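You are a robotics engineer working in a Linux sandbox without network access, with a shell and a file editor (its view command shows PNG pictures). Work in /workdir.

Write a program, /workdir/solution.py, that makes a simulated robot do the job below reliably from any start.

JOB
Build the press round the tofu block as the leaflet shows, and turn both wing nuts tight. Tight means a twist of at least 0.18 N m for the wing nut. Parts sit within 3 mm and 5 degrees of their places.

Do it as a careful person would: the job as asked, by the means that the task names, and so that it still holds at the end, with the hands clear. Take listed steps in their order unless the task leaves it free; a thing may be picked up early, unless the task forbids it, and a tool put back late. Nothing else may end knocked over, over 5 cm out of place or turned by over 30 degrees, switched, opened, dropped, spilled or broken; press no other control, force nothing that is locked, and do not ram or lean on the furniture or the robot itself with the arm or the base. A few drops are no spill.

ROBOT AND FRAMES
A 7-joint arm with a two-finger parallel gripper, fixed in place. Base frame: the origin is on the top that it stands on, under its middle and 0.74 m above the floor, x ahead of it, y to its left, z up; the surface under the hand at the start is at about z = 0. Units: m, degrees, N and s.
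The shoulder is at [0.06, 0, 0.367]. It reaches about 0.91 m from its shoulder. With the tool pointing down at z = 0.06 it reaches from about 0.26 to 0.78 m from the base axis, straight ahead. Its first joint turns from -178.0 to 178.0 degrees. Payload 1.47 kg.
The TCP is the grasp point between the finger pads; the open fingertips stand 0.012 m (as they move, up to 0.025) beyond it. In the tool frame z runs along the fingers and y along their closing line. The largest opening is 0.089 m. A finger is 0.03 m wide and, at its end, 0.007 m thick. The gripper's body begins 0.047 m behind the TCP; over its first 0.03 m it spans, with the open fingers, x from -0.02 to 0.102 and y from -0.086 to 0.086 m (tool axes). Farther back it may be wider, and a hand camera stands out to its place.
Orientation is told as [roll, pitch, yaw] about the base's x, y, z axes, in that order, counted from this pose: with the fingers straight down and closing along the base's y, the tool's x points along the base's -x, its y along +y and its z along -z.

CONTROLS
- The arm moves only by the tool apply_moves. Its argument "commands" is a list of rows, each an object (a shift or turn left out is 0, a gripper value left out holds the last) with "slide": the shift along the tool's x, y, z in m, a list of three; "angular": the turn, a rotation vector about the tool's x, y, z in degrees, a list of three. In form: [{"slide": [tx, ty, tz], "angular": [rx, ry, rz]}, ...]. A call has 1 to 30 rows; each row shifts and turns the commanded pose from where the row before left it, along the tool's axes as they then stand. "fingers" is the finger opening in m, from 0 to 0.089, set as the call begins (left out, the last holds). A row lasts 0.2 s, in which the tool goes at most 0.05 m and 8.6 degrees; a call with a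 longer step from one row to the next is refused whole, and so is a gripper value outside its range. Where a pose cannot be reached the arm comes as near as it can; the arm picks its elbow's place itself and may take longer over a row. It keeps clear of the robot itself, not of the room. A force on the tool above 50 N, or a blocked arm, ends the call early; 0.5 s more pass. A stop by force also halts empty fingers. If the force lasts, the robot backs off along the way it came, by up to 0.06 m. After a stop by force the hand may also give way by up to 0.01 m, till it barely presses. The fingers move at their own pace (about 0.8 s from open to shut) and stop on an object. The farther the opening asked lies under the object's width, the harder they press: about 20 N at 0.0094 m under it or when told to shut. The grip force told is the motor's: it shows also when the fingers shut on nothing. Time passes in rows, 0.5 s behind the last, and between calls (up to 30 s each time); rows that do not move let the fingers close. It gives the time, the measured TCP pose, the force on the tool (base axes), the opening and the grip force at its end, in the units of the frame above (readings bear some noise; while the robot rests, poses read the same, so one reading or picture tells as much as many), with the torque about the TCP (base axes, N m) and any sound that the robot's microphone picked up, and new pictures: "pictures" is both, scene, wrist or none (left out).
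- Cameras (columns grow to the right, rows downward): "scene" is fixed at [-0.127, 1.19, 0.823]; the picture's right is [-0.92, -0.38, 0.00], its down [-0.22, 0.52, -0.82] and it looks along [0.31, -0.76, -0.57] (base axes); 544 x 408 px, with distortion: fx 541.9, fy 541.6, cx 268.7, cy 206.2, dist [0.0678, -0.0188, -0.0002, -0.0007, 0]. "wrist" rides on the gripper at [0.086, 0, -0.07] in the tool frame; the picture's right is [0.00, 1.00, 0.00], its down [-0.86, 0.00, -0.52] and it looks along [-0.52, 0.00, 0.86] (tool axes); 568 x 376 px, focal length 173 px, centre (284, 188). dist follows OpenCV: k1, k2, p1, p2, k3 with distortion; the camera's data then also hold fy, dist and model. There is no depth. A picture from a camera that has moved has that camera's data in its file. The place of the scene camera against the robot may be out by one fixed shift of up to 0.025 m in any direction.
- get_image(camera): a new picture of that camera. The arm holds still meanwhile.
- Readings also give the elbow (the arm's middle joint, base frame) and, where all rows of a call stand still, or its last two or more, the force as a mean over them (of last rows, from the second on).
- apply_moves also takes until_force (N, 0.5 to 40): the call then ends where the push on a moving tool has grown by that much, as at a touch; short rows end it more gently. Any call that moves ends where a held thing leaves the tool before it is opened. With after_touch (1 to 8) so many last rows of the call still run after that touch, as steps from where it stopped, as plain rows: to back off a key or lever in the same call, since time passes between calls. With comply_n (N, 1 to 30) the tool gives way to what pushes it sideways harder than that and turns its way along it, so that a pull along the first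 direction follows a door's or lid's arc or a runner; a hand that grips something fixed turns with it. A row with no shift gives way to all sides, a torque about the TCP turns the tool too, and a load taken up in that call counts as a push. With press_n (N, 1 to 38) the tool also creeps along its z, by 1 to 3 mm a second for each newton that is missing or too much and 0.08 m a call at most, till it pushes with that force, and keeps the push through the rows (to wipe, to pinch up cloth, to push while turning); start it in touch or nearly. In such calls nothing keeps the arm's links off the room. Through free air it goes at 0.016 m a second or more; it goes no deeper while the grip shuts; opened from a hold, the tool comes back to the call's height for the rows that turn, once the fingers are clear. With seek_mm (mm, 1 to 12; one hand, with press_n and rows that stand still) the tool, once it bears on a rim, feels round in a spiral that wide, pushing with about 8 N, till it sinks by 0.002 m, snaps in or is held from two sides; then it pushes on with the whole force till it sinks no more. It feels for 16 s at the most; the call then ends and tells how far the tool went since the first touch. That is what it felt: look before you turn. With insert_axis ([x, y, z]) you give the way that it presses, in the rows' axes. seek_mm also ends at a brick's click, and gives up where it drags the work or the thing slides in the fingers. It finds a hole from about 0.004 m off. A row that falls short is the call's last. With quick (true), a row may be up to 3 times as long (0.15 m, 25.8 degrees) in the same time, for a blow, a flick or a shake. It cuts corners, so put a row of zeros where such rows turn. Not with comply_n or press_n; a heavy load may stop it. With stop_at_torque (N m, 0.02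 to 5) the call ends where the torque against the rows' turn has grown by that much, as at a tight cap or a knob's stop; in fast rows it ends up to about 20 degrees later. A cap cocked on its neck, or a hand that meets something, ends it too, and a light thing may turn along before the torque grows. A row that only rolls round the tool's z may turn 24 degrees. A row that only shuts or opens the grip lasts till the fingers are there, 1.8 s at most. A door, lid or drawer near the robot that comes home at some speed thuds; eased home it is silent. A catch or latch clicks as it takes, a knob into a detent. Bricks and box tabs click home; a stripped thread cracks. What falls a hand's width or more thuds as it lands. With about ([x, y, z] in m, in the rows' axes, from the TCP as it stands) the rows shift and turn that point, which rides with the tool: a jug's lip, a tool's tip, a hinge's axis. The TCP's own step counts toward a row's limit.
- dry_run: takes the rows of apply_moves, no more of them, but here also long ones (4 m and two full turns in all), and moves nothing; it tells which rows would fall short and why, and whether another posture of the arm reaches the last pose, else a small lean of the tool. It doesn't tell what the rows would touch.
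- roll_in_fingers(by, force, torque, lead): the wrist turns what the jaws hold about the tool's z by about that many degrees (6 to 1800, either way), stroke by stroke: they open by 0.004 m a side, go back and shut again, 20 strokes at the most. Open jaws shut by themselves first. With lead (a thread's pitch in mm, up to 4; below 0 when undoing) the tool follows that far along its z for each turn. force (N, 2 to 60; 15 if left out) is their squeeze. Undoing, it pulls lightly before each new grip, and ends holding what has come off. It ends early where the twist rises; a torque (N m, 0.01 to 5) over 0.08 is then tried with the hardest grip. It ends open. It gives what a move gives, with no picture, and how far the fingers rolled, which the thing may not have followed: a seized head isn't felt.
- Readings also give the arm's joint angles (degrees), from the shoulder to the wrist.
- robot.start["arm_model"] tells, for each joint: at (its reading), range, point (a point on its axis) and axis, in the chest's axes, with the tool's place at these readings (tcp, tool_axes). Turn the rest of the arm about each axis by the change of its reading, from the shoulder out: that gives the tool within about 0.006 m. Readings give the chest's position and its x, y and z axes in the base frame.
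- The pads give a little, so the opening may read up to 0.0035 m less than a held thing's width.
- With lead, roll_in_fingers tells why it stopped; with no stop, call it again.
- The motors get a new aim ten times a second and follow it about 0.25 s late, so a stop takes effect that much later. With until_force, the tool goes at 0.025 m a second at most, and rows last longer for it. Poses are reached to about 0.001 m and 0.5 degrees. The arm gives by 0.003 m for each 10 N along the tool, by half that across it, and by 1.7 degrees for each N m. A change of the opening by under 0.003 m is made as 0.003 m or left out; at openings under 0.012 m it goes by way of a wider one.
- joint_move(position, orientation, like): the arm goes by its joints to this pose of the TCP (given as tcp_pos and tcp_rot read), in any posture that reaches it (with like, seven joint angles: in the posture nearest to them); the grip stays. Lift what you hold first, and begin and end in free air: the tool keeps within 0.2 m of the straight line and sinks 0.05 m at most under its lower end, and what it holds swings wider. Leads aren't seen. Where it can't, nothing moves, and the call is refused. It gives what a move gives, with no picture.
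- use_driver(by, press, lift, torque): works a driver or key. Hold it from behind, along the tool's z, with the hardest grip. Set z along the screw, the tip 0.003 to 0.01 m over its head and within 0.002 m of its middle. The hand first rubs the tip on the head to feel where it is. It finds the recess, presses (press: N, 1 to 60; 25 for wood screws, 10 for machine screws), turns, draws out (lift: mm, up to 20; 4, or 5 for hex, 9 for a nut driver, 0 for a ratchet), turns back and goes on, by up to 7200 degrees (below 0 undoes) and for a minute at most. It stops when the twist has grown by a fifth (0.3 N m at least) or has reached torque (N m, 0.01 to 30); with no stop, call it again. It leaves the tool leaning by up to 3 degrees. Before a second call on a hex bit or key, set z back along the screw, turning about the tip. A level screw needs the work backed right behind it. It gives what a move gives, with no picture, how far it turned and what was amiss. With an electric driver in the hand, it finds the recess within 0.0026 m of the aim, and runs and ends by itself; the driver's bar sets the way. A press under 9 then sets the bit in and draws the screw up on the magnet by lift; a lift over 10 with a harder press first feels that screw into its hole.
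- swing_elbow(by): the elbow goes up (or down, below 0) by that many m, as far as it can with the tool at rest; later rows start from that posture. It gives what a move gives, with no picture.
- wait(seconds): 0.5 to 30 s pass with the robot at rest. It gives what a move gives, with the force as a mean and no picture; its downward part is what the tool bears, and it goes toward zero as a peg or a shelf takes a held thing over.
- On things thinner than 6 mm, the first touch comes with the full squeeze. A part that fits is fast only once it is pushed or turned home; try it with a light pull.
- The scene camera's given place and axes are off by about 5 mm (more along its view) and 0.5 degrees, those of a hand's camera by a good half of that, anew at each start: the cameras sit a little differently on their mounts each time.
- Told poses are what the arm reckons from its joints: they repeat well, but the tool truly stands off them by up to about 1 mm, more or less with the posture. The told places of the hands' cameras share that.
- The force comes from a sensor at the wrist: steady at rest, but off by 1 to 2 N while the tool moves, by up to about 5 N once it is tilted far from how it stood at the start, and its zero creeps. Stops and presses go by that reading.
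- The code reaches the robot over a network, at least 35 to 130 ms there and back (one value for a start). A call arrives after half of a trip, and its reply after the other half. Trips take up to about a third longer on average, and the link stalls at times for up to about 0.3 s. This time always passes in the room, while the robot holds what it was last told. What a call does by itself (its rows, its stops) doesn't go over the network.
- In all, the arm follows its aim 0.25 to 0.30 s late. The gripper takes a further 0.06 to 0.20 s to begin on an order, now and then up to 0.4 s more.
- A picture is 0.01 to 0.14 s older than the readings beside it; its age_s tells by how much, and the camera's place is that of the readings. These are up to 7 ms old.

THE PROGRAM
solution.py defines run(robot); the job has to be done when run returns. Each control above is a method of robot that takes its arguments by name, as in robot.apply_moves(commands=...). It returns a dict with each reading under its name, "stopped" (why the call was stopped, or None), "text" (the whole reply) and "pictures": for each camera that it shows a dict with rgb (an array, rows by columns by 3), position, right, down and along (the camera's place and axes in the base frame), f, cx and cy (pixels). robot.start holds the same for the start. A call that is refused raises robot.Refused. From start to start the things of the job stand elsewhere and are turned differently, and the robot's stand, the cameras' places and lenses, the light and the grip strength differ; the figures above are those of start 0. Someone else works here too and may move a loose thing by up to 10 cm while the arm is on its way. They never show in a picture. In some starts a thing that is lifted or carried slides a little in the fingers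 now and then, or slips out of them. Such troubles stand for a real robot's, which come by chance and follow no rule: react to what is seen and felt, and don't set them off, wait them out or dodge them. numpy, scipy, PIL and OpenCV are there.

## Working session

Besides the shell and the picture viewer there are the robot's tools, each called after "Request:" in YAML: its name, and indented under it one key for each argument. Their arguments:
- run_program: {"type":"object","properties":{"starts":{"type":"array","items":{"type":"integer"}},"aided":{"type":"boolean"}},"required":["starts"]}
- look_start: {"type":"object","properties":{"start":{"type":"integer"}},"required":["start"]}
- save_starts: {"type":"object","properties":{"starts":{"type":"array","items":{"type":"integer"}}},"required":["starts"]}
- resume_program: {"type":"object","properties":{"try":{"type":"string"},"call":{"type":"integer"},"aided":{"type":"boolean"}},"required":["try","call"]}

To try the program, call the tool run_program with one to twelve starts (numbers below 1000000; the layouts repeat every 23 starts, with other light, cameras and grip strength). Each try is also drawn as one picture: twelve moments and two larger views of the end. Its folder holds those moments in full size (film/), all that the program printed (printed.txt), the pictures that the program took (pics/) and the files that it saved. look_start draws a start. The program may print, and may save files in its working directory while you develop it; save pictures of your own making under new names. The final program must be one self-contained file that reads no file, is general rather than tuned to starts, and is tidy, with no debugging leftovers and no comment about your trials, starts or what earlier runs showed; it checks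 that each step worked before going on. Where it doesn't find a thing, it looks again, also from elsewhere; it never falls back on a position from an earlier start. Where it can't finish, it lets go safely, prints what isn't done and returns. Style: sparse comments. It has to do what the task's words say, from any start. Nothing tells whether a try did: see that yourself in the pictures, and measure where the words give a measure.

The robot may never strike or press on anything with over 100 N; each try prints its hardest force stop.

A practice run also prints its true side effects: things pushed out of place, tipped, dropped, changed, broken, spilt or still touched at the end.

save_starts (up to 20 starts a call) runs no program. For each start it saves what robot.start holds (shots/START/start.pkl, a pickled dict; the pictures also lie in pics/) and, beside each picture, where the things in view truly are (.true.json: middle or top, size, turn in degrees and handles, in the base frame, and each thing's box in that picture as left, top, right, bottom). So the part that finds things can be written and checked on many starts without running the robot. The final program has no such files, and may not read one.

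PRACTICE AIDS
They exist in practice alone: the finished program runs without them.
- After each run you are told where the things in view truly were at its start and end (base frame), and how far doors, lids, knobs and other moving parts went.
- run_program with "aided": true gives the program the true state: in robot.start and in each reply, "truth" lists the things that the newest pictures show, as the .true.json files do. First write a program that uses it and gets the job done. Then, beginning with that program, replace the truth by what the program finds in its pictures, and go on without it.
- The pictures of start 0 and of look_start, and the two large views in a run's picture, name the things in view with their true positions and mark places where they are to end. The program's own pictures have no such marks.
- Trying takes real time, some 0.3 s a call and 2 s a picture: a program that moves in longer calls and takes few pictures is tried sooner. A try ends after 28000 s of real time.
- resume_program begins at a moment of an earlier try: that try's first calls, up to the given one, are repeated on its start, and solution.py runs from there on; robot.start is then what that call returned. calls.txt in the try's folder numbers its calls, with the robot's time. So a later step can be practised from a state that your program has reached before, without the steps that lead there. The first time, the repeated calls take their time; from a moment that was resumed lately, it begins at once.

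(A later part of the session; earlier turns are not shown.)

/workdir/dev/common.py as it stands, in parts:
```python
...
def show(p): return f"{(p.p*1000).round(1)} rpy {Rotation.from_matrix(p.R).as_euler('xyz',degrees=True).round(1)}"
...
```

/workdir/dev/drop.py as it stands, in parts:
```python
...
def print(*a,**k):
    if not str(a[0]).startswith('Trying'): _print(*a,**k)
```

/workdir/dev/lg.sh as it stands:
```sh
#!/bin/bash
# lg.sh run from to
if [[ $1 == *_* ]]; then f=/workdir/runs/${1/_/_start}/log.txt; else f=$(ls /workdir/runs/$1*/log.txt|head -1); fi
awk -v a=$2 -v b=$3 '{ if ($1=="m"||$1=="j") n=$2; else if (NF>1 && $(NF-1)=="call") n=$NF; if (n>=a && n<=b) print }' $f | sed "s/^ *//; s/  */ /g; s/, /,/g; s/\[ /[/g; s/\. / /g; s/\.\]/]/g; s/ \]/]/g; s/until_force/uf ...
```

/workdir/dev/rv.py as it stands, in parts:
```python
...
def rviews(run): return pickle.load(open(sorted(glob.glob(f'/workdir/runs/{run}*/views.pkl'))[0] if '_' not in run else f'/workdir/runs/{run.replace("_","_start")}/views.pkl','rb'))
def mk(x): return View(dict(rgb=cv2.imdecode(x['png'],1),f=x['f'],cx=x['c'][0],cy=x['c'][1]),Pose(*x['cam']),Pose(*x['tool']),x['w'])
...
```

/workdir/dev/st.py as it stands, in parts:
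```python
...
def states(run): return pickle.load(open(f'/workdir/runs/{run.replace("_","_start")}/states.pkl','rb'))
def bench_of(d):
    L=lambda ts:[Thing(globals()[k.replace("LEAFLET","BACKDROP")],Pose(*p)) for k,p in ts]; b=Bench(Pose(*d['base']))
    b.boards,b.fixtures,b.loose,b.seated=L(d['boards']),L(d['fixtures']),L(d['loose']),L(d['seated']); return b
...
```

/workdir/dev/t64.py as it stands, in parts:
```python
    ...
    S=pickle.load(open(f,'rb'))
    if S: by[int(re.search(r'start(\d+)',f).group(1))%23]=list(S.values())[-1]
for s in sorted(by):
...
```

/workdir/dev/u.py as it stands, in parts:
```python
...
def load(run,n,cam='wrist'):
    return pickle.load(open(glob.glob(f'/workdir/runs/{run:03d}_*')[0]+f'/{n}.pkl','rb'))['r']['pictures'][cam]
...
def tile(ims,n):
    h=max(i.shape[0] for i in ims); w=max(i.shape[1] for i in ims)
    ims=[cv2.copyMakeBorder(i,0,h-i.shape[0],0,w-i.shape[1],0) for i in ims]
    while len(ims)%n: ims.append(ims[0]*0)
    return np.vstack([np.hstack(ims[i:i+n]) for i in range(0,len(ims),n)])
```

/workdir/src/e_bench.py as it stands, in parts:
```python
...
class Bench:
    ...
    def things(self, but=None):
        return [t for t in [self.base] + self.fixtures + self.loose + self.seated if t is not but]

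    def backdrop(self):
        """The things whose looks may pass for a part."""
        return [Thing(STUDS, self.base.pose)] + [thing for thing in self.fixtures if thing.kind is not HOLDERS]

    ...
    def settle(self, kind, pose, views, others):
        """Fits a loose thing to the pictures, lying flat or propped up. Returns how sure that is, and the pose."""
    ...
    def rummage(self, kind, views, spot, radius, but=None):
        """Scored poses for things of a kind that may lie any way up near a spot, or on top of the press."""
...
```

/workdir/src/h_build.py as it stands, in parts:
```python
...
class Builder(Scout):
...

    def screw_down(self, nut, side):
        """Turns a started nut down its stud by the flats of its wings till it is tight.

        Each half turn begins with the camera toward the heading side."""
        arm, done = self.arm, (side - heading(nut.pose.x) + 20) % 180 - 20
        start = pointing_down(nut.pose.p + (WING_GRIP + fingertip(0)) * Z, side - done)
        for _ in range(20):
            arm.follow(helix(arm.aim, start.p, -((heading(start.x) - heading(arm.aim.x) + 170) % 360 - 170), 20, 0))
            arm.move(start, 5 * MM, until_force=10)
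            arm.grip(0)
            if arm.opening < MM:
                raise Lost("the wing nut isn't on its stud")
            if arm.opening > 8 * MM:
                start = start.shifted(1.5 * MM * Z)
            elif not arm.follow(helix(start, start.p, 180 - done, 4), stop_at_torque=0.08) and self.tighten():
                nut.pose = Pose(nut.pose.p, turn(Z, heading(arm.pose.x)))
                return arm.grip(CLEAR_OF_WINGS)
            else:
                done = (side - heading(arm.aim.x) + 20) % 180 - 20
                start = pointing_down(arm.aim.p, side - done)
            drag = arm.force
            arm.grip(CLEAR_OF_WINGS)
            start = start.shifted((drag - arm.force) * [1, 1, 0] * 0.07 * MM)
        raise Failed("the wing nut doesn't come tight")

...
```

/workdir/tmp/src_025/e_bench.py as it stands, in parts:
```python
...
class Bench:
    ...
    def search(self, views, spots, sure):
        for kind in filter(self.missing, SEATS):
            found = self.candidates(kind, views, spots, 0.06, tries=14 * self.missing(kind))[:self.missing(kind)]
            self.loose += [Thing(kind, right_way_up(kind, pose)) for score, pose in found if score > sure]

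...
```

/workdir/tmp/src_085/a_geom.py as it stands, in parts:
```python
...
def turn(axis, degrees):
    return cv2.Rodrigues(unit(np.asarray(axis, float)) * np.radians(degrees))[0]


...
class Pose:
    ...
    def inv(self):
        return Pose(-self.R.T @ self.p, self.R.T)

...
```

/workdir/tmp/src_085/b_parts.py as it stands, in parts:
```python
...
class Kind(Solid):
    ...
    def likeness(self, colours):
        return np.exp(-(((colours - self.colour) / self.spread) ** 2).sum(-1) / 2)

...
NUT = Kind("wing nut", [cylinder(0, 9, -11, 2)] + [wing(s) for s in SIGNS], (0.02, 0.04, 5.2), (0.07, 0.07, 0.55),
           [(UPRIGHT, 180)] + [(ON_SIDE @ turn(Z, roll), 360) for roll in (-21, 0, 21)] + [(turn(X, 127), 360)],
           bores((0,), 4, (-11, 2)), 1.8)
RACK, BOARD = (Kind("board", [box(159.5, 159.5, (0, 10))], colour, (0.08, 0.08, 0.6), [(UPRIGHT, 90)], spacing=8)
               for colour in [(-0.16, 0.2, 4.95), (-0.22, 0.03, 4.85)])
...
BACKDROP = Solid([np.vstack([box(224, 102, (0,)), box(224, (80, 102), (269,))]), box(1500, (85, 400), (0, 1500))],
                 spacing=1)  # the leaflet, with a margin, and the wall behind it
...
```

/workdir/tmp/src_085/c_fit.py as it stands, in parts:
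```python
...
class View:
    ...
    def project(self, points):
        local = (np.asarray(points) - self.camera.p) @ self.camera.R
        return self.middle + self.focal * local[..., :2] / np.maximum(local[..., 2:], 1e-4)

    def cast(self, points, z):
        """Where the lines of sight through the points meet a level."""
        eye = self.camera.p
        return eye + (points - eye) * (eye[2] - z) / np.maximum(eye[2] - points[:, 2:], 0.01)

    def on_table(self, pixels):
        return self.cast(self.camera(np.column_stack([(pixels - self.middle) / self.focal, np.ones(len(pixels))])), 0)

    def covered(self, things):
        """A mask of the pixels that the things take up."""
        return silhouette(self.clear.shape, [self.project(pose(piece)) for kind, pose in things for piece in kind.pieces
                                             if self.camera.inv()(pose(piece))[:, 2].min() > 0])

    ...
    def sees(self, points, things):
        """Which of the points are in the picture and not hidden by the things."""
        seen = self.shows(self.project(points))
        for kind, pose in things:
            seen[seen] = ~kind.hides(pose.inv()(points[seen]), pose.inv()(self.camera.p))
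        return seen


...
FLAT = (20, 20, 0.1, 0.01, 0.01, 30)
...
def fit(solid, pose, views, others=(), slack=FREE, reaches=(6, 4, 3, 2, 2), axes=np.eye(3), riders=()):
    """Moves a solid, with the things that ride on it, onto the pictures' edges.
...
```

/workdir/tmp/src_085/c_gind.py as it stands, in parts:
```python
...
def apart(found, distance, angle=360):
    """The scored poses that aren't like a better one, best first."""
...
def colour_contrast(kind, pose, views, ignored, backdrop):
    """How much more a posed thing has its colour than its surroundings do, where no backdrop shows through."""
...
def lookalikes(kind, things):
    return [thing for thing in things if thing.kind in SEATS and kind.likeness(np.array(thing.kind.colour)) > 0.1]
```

```bash
cd /workdir; dev/lg.sh 087_137 173 204 170; echo; sed -n 1,70p runs/087_start137/log.txt | grep -E "wing nut|collar|survey" | cut -c1-120; dev/lg.sh 087_137 556 917 170 | grep -v -E "^(j|m|refused|> travel|> look_at)" | head -90
```

```text
> mount_part lid call 173
> find lid call 173
> attempt lid [196.6 -124 29.9] rpy [0 0 70.1] call 173
> approach lid [196.6 -124 29.9] rpy [0 0 70.1]  call 173
> travel [222.3 -147.4 210] rpy [180 0 -19.9] [196.6 -124 68.1] rpy [180 0 -19.9] [196.6 -124 53.3] rpy [180 0 -19.9] call 173
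m 174 6 [29.4 -0.1 -77.4] {} [444.6 8.6 214.6] [-0.2,20.8,134.1] w 20.0 g 0.0 F [-0.2,0.1,-0.9] T [-0.05,-0.06,0.02] 
j 175 [228 -154 210] [-103 -12 54 146 -166 -42 140] [0 0 -0 -0 -0 -0 -0] w 20.0 g 0.1 
m 176 1 [-8.3 -3.4 0] {} [222.7 -147.5 210.5] [-0.1,0.0,160.0] w 20.0 g 0.0 F [0.2,-0.1,0.0] T [0.02,0.02,0.01] 
m 177 5 [-32.1 -13.2 81.9] {fingers: 0.07,uf: 10} [196.7 -123.8 128.4] [-0.1,0.0,160.1] w 69.6 g 0.0 F [-0.1,-0.3,-0.4] T [0.04,-0.01,0.01] 
= recognise 0.7618 lid [196.9 -124.4 30.1] rpy [0 0 70.1] TRUE d [-0.1 -0.4 0.1] yaw -110.0 tilt 0 v45
m 179 10 [0.3 0.2 47.9] {uf: 6} [196.7 -124 80.7] [-0.1,-0.1,160.0] w 69.6 g 0.0 F [-0.1,-0.1,-0.2] T [0.01,-0.02,0.01] 
= recognise 0.7163 lid [196.7 -124.4 30.1] rpy [0 -0 70.1] TRUE d [-0.3 -0.4 0.1] yaw -110.0 tilt 0 v46
> reach_for lid [196.7 -124.4 30.1] rpy [0 -0 70.1]  call 180
m 181 2 [-0.2 0.1 6] {fingers: 0.07} [197.1 -124.7 74.5] [-0.1,-0.1,160.1] w 69.6 g 0.0 F [0.1,0.2,-0.8] T [-0.04,0.01,0.02] 
m 182 11 [0 0 20.8] {uf: 4} [196.9 -124.7 69.5] [-0.1,0.0,160.0] w 69.6 g 0.1 F [0.3,0.0,-0.2] T [-0.01,0.05,0.02] 
! reach_for Failed("the fingers didnt get down to the lid")
! attempt Failed("the fingers didnt get down to the lid")
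> recover lid [196.7 -124.4 30.1] rpy [0 -0 70.1] call 182
m 183 8 [30.1 12.1 -134.1] {} [220.5 -145.8 204.3] [-0.1,0.0,160.0] w 69.6 g 0.1 F [0.0,0.1,-0.6] T [-0.03,0.01,0.02] 
m 184 1 [0 0 0] {fingers: 0.089} [220.5 -145.8 204.1] [-0.1,0.0,160.0] w 88.4 g 0.2 F [0.2,0.2,-0.5] T [-0.04,0.03,0.02] 
> find lid call 184
> look_round [0.1967 -0.1244 0.0301] 80 call 184
> look_at [0.1967 -0.1244 0.0301] -80 call 184
> travel [249.4 -105.8 250] rpy [-180 0 -122.3] call 184
j 185 [267 -115 250] [-73 -13 38 141 -170 -49 -100] [-2 -0 2 -0 0 -0 -0] w 88.4 g 0.2 
m 186 1 [1.1 19.6 0] {} [249.5 -105.5 250] [-0.2,-0.1,57.9] w 88.4 g 0.1 F [0.3,-0.1,-0.2] T [0.01,0.04,0.02] 
> look_at [0.1967 -0.1244 0.0301] 80 call 187
> travel [183.1 -178.7 250] rpy [180 0 37.7] call 187
j 188 [196 -198 251] [-101 -12 40 140 -170 -49 74] [1 0 -1 -0 -0 -0 0] w 88.4 g 0.0 
m 189 1 [1.3 -23.2 0] {} [183.7 -178.5 250.4] [0.0,0.1,-142.2] w 88.4 g 0.1 F [0.1,-0.1,-0.3] T [0.02,0.02,0.02] 
= lead 0.85 lid [196.9 -124.3 30.8] rpy [0.9 0.5 70.4] TRUE d [-0.1 -0.3 0.8] yaw -110.0 tilt 0 v48
= lead 0.42 lid [204 -103.9 30] rpy [0 -0 70.3] TRUE d [7 20.1 -0] yaw -110.0 tilt 0 v48
> attempt lid [196.9 -124.3 30.8] rpy [0.9 0.5 70.4] call 190
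> approach lid [196.9 -124.3 30.8] rpy [0.9 0.5 70.4]  call 190
> travel [205.3 -130.7 201.5] rpy [179.5 15.9 -19.8] [198.2 -124.4 73.2] rpy [179.5 15.9 -19.8] [198.2 -124.5 54] rpy [179.5 15.9 -19.8] call 190
j 191 [242 -101 275] [-30 -22 -26 150 -163 -51 102] [-3 0 2 0 1 -0 -2] w 88.4 g 0.1 
j 192 [208 -133 202] [39 25 -87 142 -159 -53 134] [1 3 -2 0 3 -1 -4] w 88.4 g 0.1 
m 193 1 [-2.7 -1.2 0.8] {} [205.7 -130.7 201.9] [0.4,-15.8,160.2] w 88.4 g 0.1 F [0.2,-0.2,0.1] T [0.02,0.03,0.02] 
m 194 4 [10.3 -4.1 68] {fingers: 0.07,uf: 10} [198.1 -123.5 133.3] [0.4,-15.9,160.2] w 70.5 g 0.2 F [0.3,-0.3,0.1] T [0.04,0.06,0.02] 
= recognise 0.715 lid [196.8 -124.4 30] rpy [0 0 70.3] TRUE d [-0.2 -0.4 0] yaw -110.0 tilt 0 v49
m 196 10 [12.9 0.2 48.1] {uf: 6} [197.8 -124.9 83.9] [-0.1,-15.2,160.3] w 70.5 g 0.1 F [0.5,-0.4,0.3] T [0.06,0.06,0.02] 
= recognise 0.6841 lid [196.8 -124.5 30.1] rpy [0 -0 70.4] TRUE d [-0.2 -0.5 0.1] yaw -110.0 tilt 0 v50
> reach_for lid [196.8 -124.5 30.1] rpy [0 -0 70.4]  call 197
m 198 2 [1.6 0.2 5.8] {fingers: 0.07} [197.8 -124.7 77.9] [-0.1,-15.2,160.3] w 70.5 g 0.1 F [0.5,0.0,0.2] T [-0.02,0.06,0.03] 
m 199 13 [6.2 0 23.3] {uf: 4} [198.3 -124.5 53.6] [-0.1,-15.2,160.3] w 70.5 g 0.1 F [0.4,-0.4,0.4] T [0.05,0.05,0.02] 
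> take lid [196.8 -124.5 30.1] rpy [0 -0 70.4]  call 199
m 200 1 [0 0 0] {fingers: 0.042} [198.2 -124.7 53.5] [-0.1,-15.1,160.3] w 56.0 g 27.7 F [0.3,-0.2,0.3] T [0.08,0.01,0.0] 
m 201 5 [-4.1 0 -15.5] {uf: 15} [197.8 -124.7 70.1] [-0.1,-15.1,160.3] w 56.0 g 27.9 F [0.7,-0.4,-1.0] T [0.04,0.11,0.02] 
= inspect_grip 0.7813 vs grasp [-0.1 0.1 0] rpy [2.1 -0.1 0.1] TRUE d [-0.2 -0.4 -0] yaw -110.0 tilt 0 v51
> line_up [0 0 84] rpy [0 0 0] call 202
> travel [487.4 42 155.2] rpy [179.9 12.9 -45.8] [487.4 42 107.2] rpy [179.9 12.9 -45.8] call 202
m 203 6 [0.8 8.6 -77.9] {} [214.8 -140 144.3] [-0.1,-15.2,160.4] w 56.0 g 28.0 F [0.3,0.1,-0.5] T [-0.01,0.03,0.04] 
> travel [487.4 42 155.2] rpy [179.9 12.9 -45.8] [487.4 42 107.2] rpy [179.9 12.9 -45.8] call 203
m 204 6 [-22 0 -82.1] {} [214.3 -139.9 230] [-0.1,-15.1,160.3] w 56.0 g 27.9 F [0.4,-0.1,-1.1] T [0.02,0.08,0.02] 

> survey call 0
 > survey_boards . call 29
     collar [ 289.6 -138.5   16. ] rpy [-0.   0.   0.4]
     collar [402.7 -85.8  16. ] rpy [-0.   0.   2.4]
     wing nut [ 138.5 -286.7    9.1] rpy [  89.7   19.1 -130.9]
     wing nut [ 246.5 -192.    19. ] rpy [ 95.   -0.4 101.5]
> mount_part wing nut call 556
> find wing nut call 556
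> look_round [0.4674 -0.1169 0] 80 call 556
> search_base call 560
= search_base None [481.9 40.9 -0] rpy [-0 0 45.6] TRUE d [-0.1 -0.1 -70] yaw -134.0 tilt 0
> look_round [0.4132 -0.1674 0] 80 call 564
= lead 0.36 wing nut [558.6 -123.4 11] rpy [0 -0 -151.6] TRUE d [-0.4 -1.4 -0] yaw -160.0 tilt 0 v123
> look_round [0.3327 -0.2422 0] 80 call 568
= lead 0.36 wing nut [558.6 -123.4 11] rpy [0 -0 -151.6] TRUE d [-0.4 -1.4 -0] yaw -160.0 tilt 0 v125
> look_round [0.483 0.04 0] 80 call 572
> search_base call 576
= search_base None [481.8 41.1 -0] rpy [-0 0 45.6] TRUE d [-0.2 0.1 -70] yaw -134.0 tilt 0
= lead 0.36 wing nut [558.6 -123.4 11] rpy [0 -0 -151.6] TRUE d [-0.4 -1.4 -0] yaw -160.0 tilt 0 v129
> look_round [0.7097 0.2676 0] 80 call 580
= lead 0.36 wing nut [558.6 -123.4 11] rpy [0 -0 -151.6] TRUE d [-0.4 -1.4 -0] yaw -160.0 tilt 0 v131
= lead 0.32 wing nut [829.8 421.1 9] rpy [84.9 -20.8 -132.8] TRUE d [278.8 310.1 -134] yaw 36.0 tilt 0 v131
> look_round [0.2528 -0.1584 0] 80 call 584
= lead 0.36 wing nut [558.6 -123.4 11] rpy [0 -0 -151.6] TRUE d [-0.4 -1.4 -0] yaw -160.0 tilt 0 v133
= lead 0.32 wing nut [829.8 421.1 9] rpy [84.9 -20.8 -132.8] TRUE d [270.8 543.1 -2] yaw -160.0 tilt 0 v133
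> sweep -70 call 588
> look_round [0.4674 -0.1169 0] 30 call 609
> search_base call 614
= search_base None [482 41.1 -0] rpy [-0 0 45.6] TRUE d [-0 0.1 -70] yaw -134.0 tilt 0
= lead 0.36 wing nut [558.6 -123.4 11] rpy [0 -0 -151.6] TRUE d [-0.4 -1.4 -0] yaw -160.0 tilt 0 v146
= lead 0.32 wing nut [829.8 421.1 9] rpy [84.9 -20.8 -132.8] TRUE d [278.8 310.1 -134] yaw 36.0 tilt 0 v146
> look_round [0.4132 -0.1674 0] 30 call 618
= lead 0.36 wing nut [563.4 -132.5 9] rpy [95.5 19.2 -48.7] TRUE d [4.4 -10.5 -2] yaw -160.0 tilt 0 v148
= lead 0.32 wing nut [829.8 421.1 9] rpy [84.9 -20.8 -132.8] TRUE d [270.8 543.1 -2] yaw -160.0 tilt 0 v148
> look_round [0.3327 -0.2422 0] 30 call 622
= lead 0.36 wing nut [563.4 -132.5 9] rpy [95.5 19.2 -48.7] TRUE d [4.4 -10.5 -2] yaw -160.0 tilt 0 v150
= lead 0.32 wing nut [829.8 421.1 9] rpy [84.9 -20.8 -132.8] TRUE d [270.8 543.1 -2] yaw -160.0 tilt 0 v150
> look_round [0.483 0.04 0] 30 call 626
> search_base call 630
= search_base None [482 41.2 -0.1] rpy [-0 0 45.5] TRUE d [-0 0.2 -70.1] yaw -134.0 tilt 0
= lead 0.36 wing nut [563.4 -132.5 9] rpy [95.5 19.2 -48.7] TRUE d [4.4 -10.5 -2] yaw -160.0 tilt 0 v154
= lead 0.32 wing nut [361.3 -58.5 19] rpy [90 -20.7 -111.3] TRUE d [-197.7 63.5 8] yaw -160.0 tilt 0 v154
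= lead 0.32 wing nut [829.8 421.1 9] rpy [84.9 -20.8 -132.8] TRUE d [278.8 310.1 -134] yaw 36.0 tilt 0 v154
> look_round [0.7097 0.2676 0] 30 call 634
= lead 0.36 wing nut [563.4 -132.5 9] rpy [95.5 19.2 -48.7] TRUE d [4.4 -10.5 -2] yaw -160.0 tilt 0 v156
= lead 0.32 wing nut [361.3 -58.5 19] rpy [90 -20.7 -111.3] TRUE d [-197.7 63.5 8] yaw -160.0 tilt 0 v156
= lead 0.32 wing nut [829.8 421.1 9] rpy [84.9 -20.8 -132.8] TRUE d [278.8 310.1 -134] yaw 36.0 tilt 0 v156
> look_round [0.2528 -0.1584 0] 30 call 639
= lead 0.36 wing nut [563.4 -132.5 9] rpy [95.5 19.2 -48.7] TRUE d [4.4 -10.5 -2] yaw -160.0 tilt 0 v158
= lead 0.32 wing nut [361.3 -58.5 19] rpy [90 -20.7 -111.3] TRUE d [-197.7 63.5 8] yaw -160.0 tilt 0 v158
= lead 0.32 wing nut [829.8 421.1 9] rpy [84.9 -20.8 -132.8] TRUE d [270.8 543.1 -2] yaw -160.0 tilt 0 v158
> sweep 30 call 644
> look_round [0.4674 -0.1169 0] 130 call 666
> search_base call 670
= search_base None [481.9 41 -0] rpy [-0 0 45.7] TRUE d [-0.1 0 -70] yaw -134.0 tilt 0
= lead 0.36 wing nut [563.4 -132.5 9] rpy [95.5 19.2 -48.7] TRUE d [4.4 -10.5 -2] yaw -160.0 tilt 0 v171
= lead 0.32 wing nut [361.3 -58.5 19] rpy [90 -20.7 -111.3] TRUE d [-197.7 63.5 8] yaw -160.0 tilt 0 v171
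= lead 0.32 wing nut [829.8 421.1 9] rpy [84.9 -20.8 -132.8] TRUE d [278.8 310.1 -134] yaw 36.0 tilt 0 v171
> look_round [0.4132 -0.1674 0] 130 call 674
= lead 0.36 wing nut [563.4 -132.5 9] rpy [95.5 19.2 -48.7] TRUE d [4.4 -10.5 -2] yaw -160.0 tilt 0 v173
= lead 0.32 wing nut [361.3 -58.5 19] rpy [90 -20.7 -111.3] TRUE d [-197.7 63.5 8] yaw -160.0 tilt 0 v173
= lead 0.32 wing nut [829.8 421.1 9] rpy [84.9 -20.8 -132.8] TRUE d [270.8 543.1 -2] yaw -160.0 tilt 0 v173
> look_round [0.3327 -0.2422 0] 130 call 678
= lead 0.36 wing nut [563.4 -132.5 9] rpy [95.5 19.2 -48.7] TRUE d [4.4 -10.5 -2] yaw -160.0 tilt 0 v175
= lead 0.32 wing nut [361.3 -58.5 19] rpy [90 -20.7 -111.3] TRUE d [-197.7 63.5 8] yaw -160.0 tilt 0 v175
= lead 0.32 wing nut [829.8 421.1 9] rpy [84.9 -20.8 -132.8] TRUE d [270.8 543.1 -2] yaw -160.0 tilt 0 v175
> look_round [0.483 0.04 0] 130 call 682
> search_base call 686
= search_base None [481.8 41.1 -0.1] rpy [-0 0.1 45.5] TRUE d [-0.2 0.1 -70.1] yaw -134.0 tilt 0
= lead 0.36 wing nut [563.4 -132.5 9] rpy [95.5 19.2 -48.7] TRUE d [4.4 -10.5 -2] yaw -160.0 tilt 0 v179
= lead 0.32 wing nut [361.3 -58.5 19] rpy [90 -20.7 -111.3] TRUE d [-197.7 63.5 8] yaw -160.0 tilt 0 v179
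= lead 0.32 wing nut [829.8 421.1 9] rpy [84.9 -20.8 -132.8] TRUE d [278.8 310.1 -134] yaw 36.0 tilt 0 v179
> look_round [0.7097 0.2676 0] 130 call 690
= lead 0.36 wing nut [563.4 -132.5 9] rpy [95.5 19.2 -48.7] TRUE d [4.4 -10.5 -2] yaw -160.0 tilt 0 v181
= lead 0.32 wing nut [361.3 -58.5 19] rpy [90 -20.7 -111.3] TRUE d [-197.7 63.5 8] yaw -160.0 tilt 0 v181
= lead 0.32 wing nut [829.8 421.1 9] rpy [84.9 -20.8 -132.8] TRUE d [278.8 310.1 -134] yaw 36.0 tilt 0 v181
> look_round [0.2528 -0.1584 0] 130 call 695
= lead 0.36 wing nut [563.4 -132.5 9] rpy [95.5 19.2 -48.7] TRUE d [4.4 -10.5 -2] yaw -160.0 tilt 0 v183
= lead 0.32 wing nut [361.3 -58.5 19] rpy [90 -20.7 -111.3] TRUE d [-197.7 63.5 8] yaw -160.0 tilt 0 v183
= lead 0.32 wing nut [829.8 421.1 9] rpy [84.9 -20.8 -132.8] TRUE d [270.8 543.1 -2] yaw -160.0 tilt 0 v183
> attempt wing nut [563.4 -132.5 9] rpy [95.5 19.2 -48.7] call 701
> approach wing nut [563.4 -132.5 9] rpy [95.5 19.2 -48.7]  call 701
= recognise 0.32 wing nut [554.5 -125.6 20.8] rpy [117.1 55 -45.9] TRUE d [-4.5 -3.6 9.8] yaw -160.0 tilt 0 v184
= recognise 0.3385 wing nut [554.9 -121.4 21.1] rpy [130.4 48.4 -16.6] TRUE d [-4.1 0.6 10.1] yaw -160.0 tilt 0 v185
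> reach_for wing nut [554.9 -121.4 21.1] rpy [130.4 48.4 -16.6]  call 706
> take wing nut [554.9 -121.4 21.1] rpy [130.4 48.4 -16.6]  call 708
! inspect_grip Lost("the wing nut isnt in the fingers")
! take Lost("the wing nut isnt in the fingers")
! attempt Lost("the wing nut isnt in the fingers")
> recover wing nut [554.9 -121.4 21.1] rpy [130.4 48.4 -16.6] call 712
> find wing nut call 716
> look_round [0.5546 -0.1215 0] 80 call 716
= lead 0.32 wing nut [564.4 -120 11] rpy [-0 0 106.1] TRUE d [0.4 -0 -0] yaw -165.0 tilt 0 v188
= lead 0.30 wing nut [830.2 57.2 21.6] rpy [143.3 50.1 180] TRUE d [266.2 177.2 10.6] yaw -165.0 tilt 0 v188
> look_round [0.4674 -0.1169 0] 80 call 720
> search_base call 724
```

```bash
cd /workdir; cat dev/rv.py dev/pv.py; sed -n 1,50p src/c_gind.py; dev/lg.sh 087_137 800 917 170 | grep -E "recognise|attempt|inspect" | head -30
```

```text
from v import *
BYNAME={k.name:k for k in list(SEATS)+[BASE]}
def rviews(run): return pickle.load(open(sorted(glob.glob(f'/workdir/runs/{run}*/views.pkl'))[0] if '_' not in run else f'/workdir/runs/{run.replace("_","_start")}/views.pkl','rb'))
def mk(x): return View(dict(rgb=cv2.imdecode(x['png'],1),f=x['f'],cx=x['c'][0],cy=x['c'][1]),Pose(*x['cam']),Pose(*x['tool']),x['w'])
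def items(x,key='after'): return [(BYNAME[n],Pose(p,R)) for n,p,R,h in x.get(key) or x['before'] or []]
if __name__=='__main__':
    ims=[]; sc=float(sys.argv[1])
    for a in sys.argv[2:]:
        if not a.lstrip('-').isdigit() or a.startswith('0') and len(a)>1: V=rviews(a); continue
        x=V[abs(int(a))]; im=draw(mk(x),[] if a[0]=='-' else items(x),sc); cv2.putText(im,a,(3,18),0,0.6,(0,0,255),2); ims.append(im)
    cv2.imwrite('/workdir/tmp/n.png',tile(ims,1 if len(ims)==1 else 2 if len(ims)<=4 or sc>1 else 3))
import sys,glob,cv2,numpy as np
run=sys.argv[1].replace('_','_start'); fs=sorted(glob.glob(f'/workdir/runs/{run}/pics/*wrist.png'))
ims=[]
for a in sys.argv[2:]:
    f=fs[int(a)]; im=cv2.imread(f)[20:330,100:470]; im=cv2.resize(im,None,fx=1.1,fy=1.1,interpolation=cv2.INTER_CUBIC); cv2.putText(im,a+' '+f.split('/')[-1][:3],(3,18),0,0.6,(0,0,255),2); ims.append(im)
while len(ims)%3: ims.append(ims[0]*0)
cv2.imwrite('/workdir/tmp/n.png',np.vstack([np.hstack(ims[i:i+3]) for i in range(0,len(ims),3)]))


# ---------------------------------------------------------------- finding things

def level_grid(spot, z, cell, half):
    ticks = np.arange(-half, half + 1) * cell
    return np.stack(np.broadcast_arrays(spot[0] + ticks, spot[1] + ticks[:, None], z), -1)


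def views_of(spot, views, count=3, spread=0.03):
    """The views that show a spot best."""
    around = spot + spread * np.array([0 * X, X, -X, Y, -Y])
    worth = [view.shows(view.project(around)).mean() ** 2 / np.linalg.norm(view.camera.p - spot) for view in views]
    return [views[i] for i in np.argsort(worth)[::-1][:count] if worth[i] > 0.4]


def apart(found, distance, angle=360):
    """The scored poses that aren't like a better one, best first."""
    kept = []
    for score, pose in sorted(found, key=lambda item: -item[0]):
        if all(pose.distance(other) > distance or pose.angle(other) > angle for other in kept):
            kept.append(pose)
            yield score, pose


def base_sightings(view, cell=2.5 * MM):
    """Where a view shows the base's white outline between its two dark grooves."""
    pattern = np.zeros((281, 281), np.float32)
    for tone, x, y in (0.8, 45, 29), (0, 43, 27), (-1, 75, (31, 41)), (-1, 75, (-41, -31)):
        pattern[silhouette(pattern.shape, [box(x, y, (0,))[:, :2] * 4 / cell + 140]) > 0] = tone
    grid = level_grid(view.tool.p, BASE_TOP * MM, cell, 150)
    tone = sample(view.colours[..., 2], view.project(grid))
    detail = (tone - cv2.GaussianBlur(tone, (0, 0), 3)) * view.shows(view.project(grid))
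    for yaw in range(0, 180, 3):
        turned = cv2.warpAffine(pattern, cv2.getRotationMatrix2D((140, 140), -yaw, 1), pattern.shape)
        turned = cv2.GaussianBlur(turned, (0, 0), 3)[::4, ::4]
        match = cv2.matchTemplate(detail, turned - cv2.GaussianBlur(turned, (0, 0), 3), cv2.TM_CCORR)
        _, best, _, at = cv2.minMaxLoc(match / np.sqrt(cv2.blur(detail ** 2, (61, 61)) + 1e-3)[35:-35, 35:-35])
        yield best, Pose(grid[at[1] + 35, at[0] + 35], turn(Z, yaw)).at_height(0)


def rough_calibration(views):
    """The base's pose and the shift of the camera on its mount that explain where each view shows the base."""
    apparent = [best_fit(BASE, [pose for _, pose in itertools.islice(apart(base_sightings(view), 2 * MM, 2), 4)],
                         [view], slack=(20, 20, 10, 0.01, 0.01, 30))[0] for view in views]
    effects = np.vstack([np.column_stack([X, Y, -view.camera.R]) for view in views])
    solution = np.linalg.lstsq(effects, np.concatenate([pose.p for pose in apparent]), rcond=None)[0]
    return Pose([*solution[:2], 0], apparent[0].R), Pose(solution[2:])


> attempt wing nut [356.4 -69.2 21.5] rpy [-176.9 -2.2 68.7] call 806
! recognise Lost("the wing nut isnt where it was")
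! attempt Lost("the wing nut isnt where it was")
> attempt wing nut [847.6 62.2 16.8] rpy [134.4 25.2 177.3] call 882
! attempt Lost("the wing nut cant be gripped where it lies")
> attempt wing nut [866.2 62.2 9.4] rpy [115.6 -9.8 6.7] call 888
! attempt Lost("the wing nut cant be gripped where it lies")
> attempt wing nut [567.5 -126.7 11.3] rpy [2.7 -1 159.8] call 893
= recognise 0.5936 wing nut [564.6 -120.1 11] rpy [0 -0 -162.4] TRUE d [0.6 -0.1 -0] yaw -165.0 tilt 0 v264
= recognise 0.5004 wing nut [564.3 -119.8 11] rpy [0 -0 -163.8] TRUE d [0.3 0.2 -0] yaw -165.0 tilt 0 v265
= recognise 0.4334 wing nut [564.5 -120 11] rpy [0 0 -163.5] TRUE d [0.5 0 -0] yaw -165.0 tilt 0 v266
= inspect_grip 0.4959 vs grasp [0.7 0.2 -0.1] rpy [-0.1 -0.2 0.1] TRUE d [0.5 0.1 -1.1] yaw -171.0 tilt 12 v267
= inspect_grip 0.4963 vs grasp [0.8 0.2 0.4] rpy [0.1 -0.1 0.2] TRUE d [0.7 0.2 -0.3] yaw -172.0 tilt 12 v268
> attempt wing nut [407.1 -158.9 21] rpy [0 0 -165] call 917
```

```bash
cd /workdir/dev; cat > t65.py <<'E'
from rv import *
V=rviews(sys.argv[1]); p=np.array([float(a) for a in sys.argv[2].split(',')])/1000; ims=[]
for a in sys.argv[3:]:
    v=mk(V[int(a)]); c=v.project(p); h=max(12,int(0.045*v.focal/np.linalg.norm(v.camera.p-p)*1.3))
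    im=cv2.getRectSubPix(np.ascontiguousarray(v.rgb[...,::-1]),(2*h,2*h),tuple(map(float,c))); im=cv2.resize(im,(200,200),interpolation=cv2.INTER_CUBIC); cv2.putText(im,a,(3,18),0,0.6,(0,0,255),2); ims.append(im)
cv2.imwrite('/workdir/tmp/n.png',tile(ims,5))
E
python3 t65.py 087_137 560,-121,11 118 119 122 123 147 184 185 264 265 266
```

```text
(no output)
```

View /workdir/tmp/n.png

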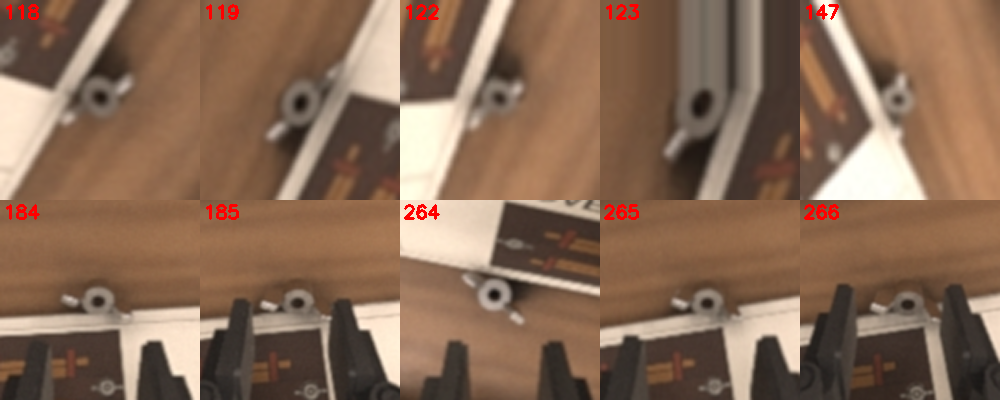

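```bash
cd /workdir/dev; sed -n 150,223p ../src/c_fit.py; sed -n 70,122p ../src/c_gind.py; grep -n -B1 -A4 -E "^(LEAFLET|BACKDROP)" ../src/b_parts.py; cat > t66.py <<'E'
from rv import *
from st import states,bench_of
V=rviews('087_137'); S=states('087_137'); b=bench_of(S[(556,'mount_part')])
true=Pose([.559,-.122,.011],turn(Z,-160))
lf=[t for t in b.fixtures if t.kind is BACKDROP][0]; print(show(lf.pose), (lf.pose.inv()@true).p)
for ids in (118,119),(122,123),(147,148),(184,),(184,185):
    vs=[mk(V[i]) for i in ids]; o=b.things()
    p,s=fit(NUT,true,vs,o,FLAT); c=colour_contrast(NUT,p,vs,lookalikes(NUT,o),b.backdrop())
    sc,q=b.settle(NUT,true,vs,o)
    print(ids,round(s,2),round(c,2),show(p),'|',round(sc,2),show(q),round(vs[0].gain,2),[ (round(x,2),show(y)) for x,y in list(apart(b.rummage(NUT,vs,np.array([.4674,-.1169,0]),0.16),0.001))[:2]])
E
python3 t66.py
```

```text
def calibrate(base, seat, views, reaches=(5, 4, 3, 3, 2, 2, 2, 2)):
    """Fits the base and the camera's seat on its mount together. Returns both, and the fit's score."""
    slack = np.array([*FLAT, 5, 5, 8, 0.7, 0.7, 0.7]) * np.tile(np.repeat([MM, np.pi / 180], 3), 2)
    cameras, score = [view.camera for view in views], 0.0
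    moved = np.concatenate([np.zeros(6), seat.p, cv2.Rodrigues(seat.R)[0].ravel()])
    for reach in reaches:
        rows = []
        for view, camera in zip(views, cameras):
            eye = view.camera = camera @ seat
            e = Edges(view, BASE, base, (), reach)
            slopes = e.slopes()
            jacobian = [slopes, np.cross(e.points - base.p, slopes),
                        -slopes @ eye.R, -np.cross(e.points - eye.p, slopes) @ eye.R]
            rows.append((np.hstack(jacobian), e.offset, e.length, e.strength, e.agreement()))
        jacobian, offsets, length, strength, agreement = map(np.concatenate, zip(*rows))
        step = robust_step(jacobian, offsets, length * strength, np.diag(slack ** -2.0), moved, reach / 2)
        base, seat, moved = nudged(base, step), nudged(seat, step[6:]), moved + step
        score = agreement @ length / length.sum()
    for view, camera in zip(views, cameras):
        view.camera = camera
    return base, seat, score


def best_fit(solid, starts, views, *settings, **options):
    """The fit from the first of several poses, unless one from another is clearly better."""
    fits = [fit(solid, start, views, *settings, **options) for start in starts]
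    best = max(fits, key=second)
    return best if best[1] > fits[0][1] + 0.04 else fits[0]


def by_bores(pose, views, others=()):
    """Slides the bar along its length till its bores lie on dark spots. Returns the pose, and how dark they are."""
    shifts = np.arange(-45, 46)[:, None] * MM * X
    total, weight = 0.3, 3
    for view, x in itertools.product(views, (-STUD_X, STUD_X)):
        face = np.copysign(8, pose.inv()(view.camera.p)[2])
        inner, outer = (pose(circle(x, radius, face, 8) + shifts[:, None]) for radius in (2, 9))
        within, around = (sample(view.colours, view.project(ring))[..., 2] for ring in (inner, outer))
        size = np.prod(np.ptp(view.project(inner), axis=1), axis=1)
        worth = np.minimum(4 * size, 15) * view.sees(inner[:, 0], others)
        total, weight = total + worth * np.clip(np.sort(around)[:, 1] - within.mean(1), 0, 1), weight + worth
    best = np.argmax(total / weight - 2 * np.abs(shifts[:, 0]))
    return pose @ Pose(shifts[best]), (total / weight)[best]


def way_out(tool):
    """The steepest direction in which the pads slide off a part."""
    return unit(Z - tool.y * tool.y[2])


def fit_in_hand(kind, pose, view):
    """Fits a held part, which can slide down and swivel between the pads."""
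    tool, up = view.tool, way_out(view.tool)
    across, slack = np.cross(tool.y, up), (3, 0.5, 2, 0.5, 3, 0.5)
    slides = [0 * up, -5 * up, -10 * up]
    if kind is not NUT:
        faces = [np.cross(np.cross(pose.z, tool.y), pose.z), pose.z] if kind is COLLAR else pose.R.T
        face = max(faces, key=lambda axis: abs(axis @ tool.y))
        pose = pose.turned(swing(face * np.sign(face @ tool.y), tool.y), tool.p)
        pose, slack = pose.shifted(tool.y * (tool.y @ (tool.p - pose.p))), (3, 0.5, 1, 0.3, 1, 0.5)
    if kind in (NUT, COLLAR) and abs(pose.z[2]) > 0.95:
        slack = 0.3, 0.3, 2, 0.3, 0.7, 0.5
    if kind is LONG_SIDE and abs(pose.y @ tool.y) > 0.9:
        slack = 1, 0.5, 1, 0.2, 0.2, 0.5
    if kind is SHORT_SIDE and abs(pose.y @ tool.y) > 0.9:
        slack, slides = (0.5, 0.5, 1, 0.2, 0.2, 0.5), slides[:1]
    starts = [pose.shifted(slide * MM) for slide in slides]
    if kind is BAR:
        starts += [pose.turned(turn(tool.y, swivel), tool.p) for swivel in (-4, 4)]
        starts = [start @ Pose(shift * MM * X) for start in starts for shift in (0, -4, 4)]
        starts += [by_bores(pose, [view])[0]]
    return best_fit(kind, starts, [view], slack=slack, axes=np.stack([across, tool.y, up], 1))
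def sightings(kind, rests, views, spot, radius, ignored=()):
    """For each way a thing could rest near a spot, the place where its outline best encloses its colour."""
    sizes = np.sort(kind.high - kind.low)
    cell = np.clip(np.sqrt(sizes[1] * sizes[2]) / 20, 1.8 * MM, 8 * MM)
    half, play = int(1.25 * kind.radius / cell) + 4, int(radius / cell) + 1
    level = spot[2] + 0.01
    grid = level_grid(spot, level, cell, half + play)
    pixels = [view.project(grid) for view in views]
    seen = np.float32([view.shows(at, 0) for view, at in zip(views, pixels)])
    maps = np.float32([kind.likeness(sample(view.colours, at)) * (1 - sample(view.covered(ignored), at))
                       for view, at in zip(views, pixels)])
    seen /= np.maximum(seen.sum(0), 1)
    maps *= seen
    if not views or cv2.blur(maps.sum(0), (5, 5))[half:-half, half:-half].max() < 0.15:
        return
    spots = seen * [dark_spots(sample(view.colours, at)[..., 2]) for view, at in zip(views, pixels)]
    for rest, period in rests:
        height = spot[2] - (kind.corners @ rest[2]).min()
        for yaw in np.arange(0, period, 15 if kind.radius < 0.06 else 7.5):
            pose, contrast = Pose([*spot[:2], height], turn(Z, yaw) @ rest), 0
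            for view, alike, dark in zip(views, maps, spots):
                shadows = [view.cast(pose(piece), level) for piece in kind.pieces]
                inside = silhouette((2 * half + 1,) * 2, [(s - spot)[:, :2] / cell + half for s in shadows])
                rim = inside - cv2.erode(inside, np.ones((9, 9)))
                ring = cv2.dilate(inside, np.ones((7, 7))) - inside
                kernel = np.float32(rim / max(rim.sum(), 1) - ring / max(ring.sum(), 1))
                contrast = contrast + cv2.matchTemplate(alike, kernel, cv2.TM_CCORR)
                if kind is BAR:
                    mouths = pose(box(STUD_X, (0,), (np.copysign(8, pose.inv()(view.camera.p)[2]),)))
                    for x, y in np.clip((view.cast(mouths, level) - spot)[:, :2] / cell + half, 0, 2 * half):
                        contrast = contrast + dark[round(y):, round(x):][:2 * play + 1, :2 * play + 1]
            _, best, _, at = cv2.minMaxLoc(contrast)
            yield best, pose.shifted(np.array([at[0] - play, at[1] - play, 0]) * cell)


def colour_contrast(kind, pose, views, ignored, backdrop):
    """How much more a posed thing has its colour than its surroundings do, where no backdrop shows through."""
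    sums = np.zeros((2, 3))
    for view in views:
        inside = view.covered([(kind, pose)])
        ring = cv2.dilate(inside, np.ones((7, 7))) & ~inside & ~view.covered(ignored)
        for total, mask in zip(sums, (inside, ring)):
            pixels = np.argwhere(mask & view.clear)
            stride = len(pixels) // 500 + 1
            pixels = pixels[::stride]
            plain = pixels[view.sees(view.on_table(pixels[:, ::-1]), backdrop)]
            total += stride * np.array([kind.likeness(view.colours[tuple(plain.T)]).sum(), len(plain), len(pixels)])
    within, around = sums[:, 0] / np.maximum(sums[:, 1], 0.4 * sums[:, 2] + 1)
    return within - around


def lookalikes(kind, things):
    return [thing for thing in things if thing.kind in SEATS and kind.likeness(np.array(thing.kind.colour)) > 0.1]
84-HOLDERS = Solid([box(kind.high[0] / MM + 5, 10, (0, 12)) + np.array(at) * MM for kind, at in RACK_SLOTS], spacing=0.1)
85:LEAFLET = Kind("leaflet", [np.vstack([box(210, 97, (0,)), box(210, (85, 97), (265,))])],
86-               (0.04, 0.06, 5.55), (0.1, 0.1, 0.25), [(UPRIGHT, 360)], spacing=10)
87:BACKDROP = Solid([np.vstack([box(224, 102, (0,)), box(224, (80, 102), (269,))]), box(1500, (85, 400), (0, 1500))],
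88-                 spacing=1)  # the leaflet, with a margin, and the wall behind it
89-STUDS = Solid(BASE.pieces[1:], spacing=0.1)
90-ROBOT_STAND = Solid([box(141, (-134, 219), (75, 100)), box((-23, 143), 36, (100, 430)), box((-5, 125), 80, (100, 430)),
91-                     box((-135, -75), (140, 200), (100, 900))], spacing=0.1)
[ 677. -165.    0.] rpy [  -0.     0.  -136.3] [ 0.0557 -0.1126  0.011 ]
(118, 119) 0.64 0.19 [ 559. -122.   11.] rpy [   0.    -0.  -158.5] | 0.42 [ 559. -122.   11.] rpy [   0.    -0.  -158.5] 1.52 []
(122, 123) 0.58 0.19 [ 559.3 -122.1   11. ] rpy [   0.    -0.  -160.6] | 0.38 [ 559.3 -122.1   11. ] rpy [   0.    -0.  -160.6] 1.52 [(np.float64(0.35), '[858.3  72.3  13.5] rpy [ 130.8   19.5 -178.3]')]
(147, 148) 0.57 0.2 [ 559.2 -122.6   11. ] rpy [  -0.    0. -154.] | 0.38 [ 559.2 -122.6   11. ] rpy [  -0.    0. -154.] 1.47 []
(184,) 0.62 0.16 [ 559.1 -121.6   11. ] rpy [   0.    -0.  -156.9] | 0.37 [ 559.1 -121.6   11. ] rpy [   0.    -0.  -156.9] 1.8 [(np.float64(0.31), '[ 565.6 -128.6    9. ] rpy [ 84.   21.2 -30.9]')]
(184, 185) 0.59 0.13 [ 559.2 -121.9   11. ] rpy [   0.     0.  -156.3] | 0.32 [ 559.2 -121.9   11. ] rpy [   0.     0.  -156.3] 1.8 []
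```

```bash
cd /workdir/dev; sed -n 1,84p ../src/b_parts.py | grep -n -A7 -E "def likeness|^NUT =" ; cat > t67.py <<'E'
from rv import *
from st import states,bench_of
V=rviews('087_137'); S=states('087_137'); b=bench_of(S[(556,'mount_part')])
true=Pose([.559,-.122,.011],turn(Z,-158))
for i in 118,119,122,147,184:
    v=mk(V[i]); m=v.covered([(NUT,true)]); px=np.argwhere(m&v.clear); plain=px[v.sees(v.on_table(px[:,::-1]),b.backdrop())]
    c=v.colours[tuple(plain.T)]; ring=np.argwhere(cv2.dilate(m,np.ones((7,7)))&~m); ring=ring[v.sees(v.on_table(ring[:,::-1]),b.backdrop())]; r=v.colours[tuple(ring.T)]
    print(i,len(px),len(plain),np.percentile(c,[20,50,80],axis=0).round(2).tolist(),NUT.likeness(c).mean().round(2),'ring',np.median(r,0).round(2),NUT.likeness(r).mean().round(2))
E
python3 t67.py
```

```text
48:    def likeness(self, colours):
49-        return np.exp(-(((colours - self.colour) / self.spread) ** 2).sum(-1) / 2)
50-
51-    def resting(self, pose, level):
52-        return pose.shifted(Z * (level - pose(self.corners)[:, 2].min()))
53-
54-    def levelled(self, pose):
55-        """The nearest pose in which it rests on level ground."""
--
77:NUT = Kind("wing nut", [cylinder(0, 9, -11, 2)] + [wing(s) for s in SIGNS], (0.02, 0.04, 5.2), (0.07, 0.07, 0.55),
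78-           [(UPRIGHT, 180)] + [(ON_SIDE @ turn(Z, roll), 360) for roll in (-21, 0, 21)] + [(turn(X, 127), 360)],
79-           bores((0,), 4, (-11, 2)), 1.8)
80-RACK, BOARD = (Kind("board", [box(159.5, 159.5, (0, 10))], colour, (0.08, 0.08, 0.6), [(UPRIGHT, 90)], spacing=8)
81-               for colour in [(-0.16, 0.2, 4.95), (-0.22, 0.03, 4.85)])
82-REVERSIBLE = TOFU, BAR, COLLAR
83-RACK_SLOTS = list(zip([LONG_SIDE, LONG_SIDE, SHORT_SIDE, SHORT_SIDE], [(20, y, 10) for y in (-115, -40, 35, 110)]))
84-HOLDERS = Solid([box(kind.high[0] / MM + 5, 10, (0, 12)) + np.array(at) * MM for kind, at in RACK_SLOTS], spacing=0.1)
118 182 174 [[0.1, 0.08, 4.67], [0.12, 0.1, 4.81], [0.16, 0.13, 4.9]] 0.22 ring [0.24 0.21 4.75] 0.01
119 249 214 [[0.1, 0.09, 4.62], [0.12, 0.1, 4.78], [0.18, 0.15, 4.89]] 0.19 ring [0.25 0.23 4.67] 0.01
122 142 133 [[0.1, 0.09, 4.66], [0.12, 0.1, 4.88], [0.18, 0.15, 4.98]] 0.2 ring [0.24 0.22 4.86] 0.01
147 112 95 [[0.1, 0.09, 4.82], [0.13, 0.11, 5.0], [0.18, 0.15, 5.09]] 0.2 ring [0.25 0.23 4.91] 0.0
184 485 344 [[0.1, 0.09, 4.56], [0.16, 0.13, 4.72], [0.25, 0.23, 5.02]] 0.16 ring [0.26 0.24 4.66] 0.0
```

```bash
cd /workdir/dev; sed -n 58,77p ../src/b_parts.py; cat > t68.py <<'E'
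from rv import *
from st import states,bench_of
import re
from multiprocessing import Pool
by={}
for f in sorted(glob.glob('/workdir/runs/0[3-8]*/states.pkl')):
    S=pickle.load(open(f,'rb'))
    if S and min(k[0] for k in S)<60 and any(k[1]=='screw_down' for k in S): by[int(re.search(r'start(\d+)',f).group(1))]=f.split('/')[-2].replace('start','')
def one(s):
    V=rviews(by[s]); b=bench_of(list(states(by[s]).values())[0]); out={}
    vs=[mk(x) for x in V[:16]]
    def med(kind,pose,views,hide=()):
        c=[v.colours[(cv2.erode(v.covered([(kind,pose)]),np.ones((3,3)))&v.clear&~v.covered(hide))>0] for v in views]
        return np.median(np.vstack(c),0)
    for k,p in b.boards: out['rack' if k is RACK else 'board']=med(k,p,vs)
    out['base']=med(*b.base,vs)
    N=[]
    for x in V:
        for n,p,R,h in x.get('after') or []:
            if n=='wing nut' and h: N.append(med(NUT,Pose(p,R),[mk(x)]))
    out['nut']=np.nanmedian(N,0)
    return s,out
with Pool(8) as P: R=dict(P.map(one,sorted(by)))
pickle.dump(R,open('/workdir/tmp/cast.pkl','wb'))
K=['rack','board','base','nut']
A=np.array([[R[s].get(k,[np.nan]*3) for k in K] for s in R])
print(len(A)); print('mean',np.nanmean(A,0).round(3).tolist()); print('std',np.nanstd(A,0).round(3).tolist())
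D=A-np.nanmean(A,0); ref=np.nanmean(D[:,:2],1)
print('std after',np.nanstd(D-ref[:,None],0).round(3).tolist())
for s,r,d in zip(R,ref,D): print(s,r.round(2),d[3].round(2))
E
python3 t68.py 2>&1 | grep -v Warn | sed 's/  */ /g'
```

```text
BASE = Kind("base", [box(120, 80, (0, BASE_TOP))] + [cylinder(s * STUD_X, 7, BASE_TOP, 104) for s in SIGNS]
            + [cylinder(s * STUD_X, 3.7, 104, STUD_TOP - 0.3) for s in SIGNS],
            (0.15, 0.11, 4.55), (0.08, 0.07, 0.3), [(UPRIGHT, 180)],
            BASE_PRINT + [(rectangle(75.5, span(s, 30.5, 41.5), BASE_TOP), STEP) for s in SIGNS], 4)
TOFU = Kind("tofu", [box(43.6, 27.6, 17.7)], (0.04, 0.13, 5.5), (0.08, 0.09, 0.4), [(UPRIGHT, 180), (ON_SIDE, 180)])
LONG_SIDE = Kind("long side", [box(75, 5, (-31, 4)), box(46.5, 5, (4, 31))]
                 + [box(span(s, 57.5, 75), 5, (4, 31)) for s in SIGNS],
                 (0.26, 0.39, 4.9), (0.09, 0.1, 0.55), [(UPRIGHT, 180), (ON_SIDE, 360)])
SHORT_SIDE = Kind("short side", [box(55, 5, (0, 27)), box(30.5, 5, (-27, 0))]
                  + [box(span(s, 41.5, 55), 5, (-27, 0)) for s in SIGNS],
                  (0.46, 0.27, 4.55), (0.1, 0.11, 0.55), [(UPRIGHT, 180), (ON_SIDE, 360)])
LID = Kind("lid", [box(46, 30, (-20, -8)), box(27.3, 12.7, (-8, 19.7))],
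           (0.26, 0.37, 4.9), (0.09, 0.1, 0.55), [(UPRIGHT, 180)])
BAR = Kind("bar", [box(118, 15, 8)], (0.2, 0.15, 4.45), (0.09, 0.08, 0.3), [(UPRIGHT, 180), (ON_SIDE, 180)],
           bores((-STUD_X, STUD_X), 4.6, (-8, 8)), 3)
COLLAR = Kind("collar", [cylinder(0, 12, -6, 6)], (0.0, 0.01, 4.3), (0.07, 0.07, 0.35),
              [(UPRIGHT, 1), (ON_SIDE, 180)], bores((0,), 4.3, (-6, 6)))
NUT = Kind("wing nut", [cylinder(0, 9, -11, 2)] + [wing(s) for s in SIGNS], (0.02, 0.04, 5.2), (0.07, 0.07, 0.55),
multiprocessing.pool.RemoteTraceback: 
"""
Traceback (most recent call last):
 File "/workdir/dev/t68.py", line 10, in one
 V=rviews(by[s]); b=bench_of(list(states(by[s]).values())[0]); out={}
 File "/workdir/dev/rv.py", line 3, in rviews
 def rviews(run): return pickle.load(open(sorted(glob.glob(f'/workdir/runs/{run}*/views.pkl'))[0] if '_' not in run else f'/workdir/runs/{run.replace("_","_start")}/views.pkl','rb'))
 ~~~~^^^^^^^^^^^^^^^^^^^^^^^^^^^^^^^^^^^^^^^^^^^^^^^^^^^^^^^^^^^^^^^^^^^^^^^^^^^^^^^^^^^^^^^^^^^^^^^^^^^^^^^^^^^^^^^^^^^^^^^^^^^^^^^^^^^^^^^^^^^^
FileNotFoundError: [Errno 2] No such file or directory: '/workdir/runs/052_start3/views.pkl'
"""

The above exception was the direct cause of the following exception:

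Traceback (most recent call last):
 File "/workdir/dev/t68.py", line 23, in <module>
 with Pool(8) as P: R=dict(P.map(one,sorted(by)))
 ~~~~~^^^^^^^^^^^^^^^^
FileNotFoundError: [Errno 2] No such file or directory: '/workdir/runs/052_start3/views.pkl'
```

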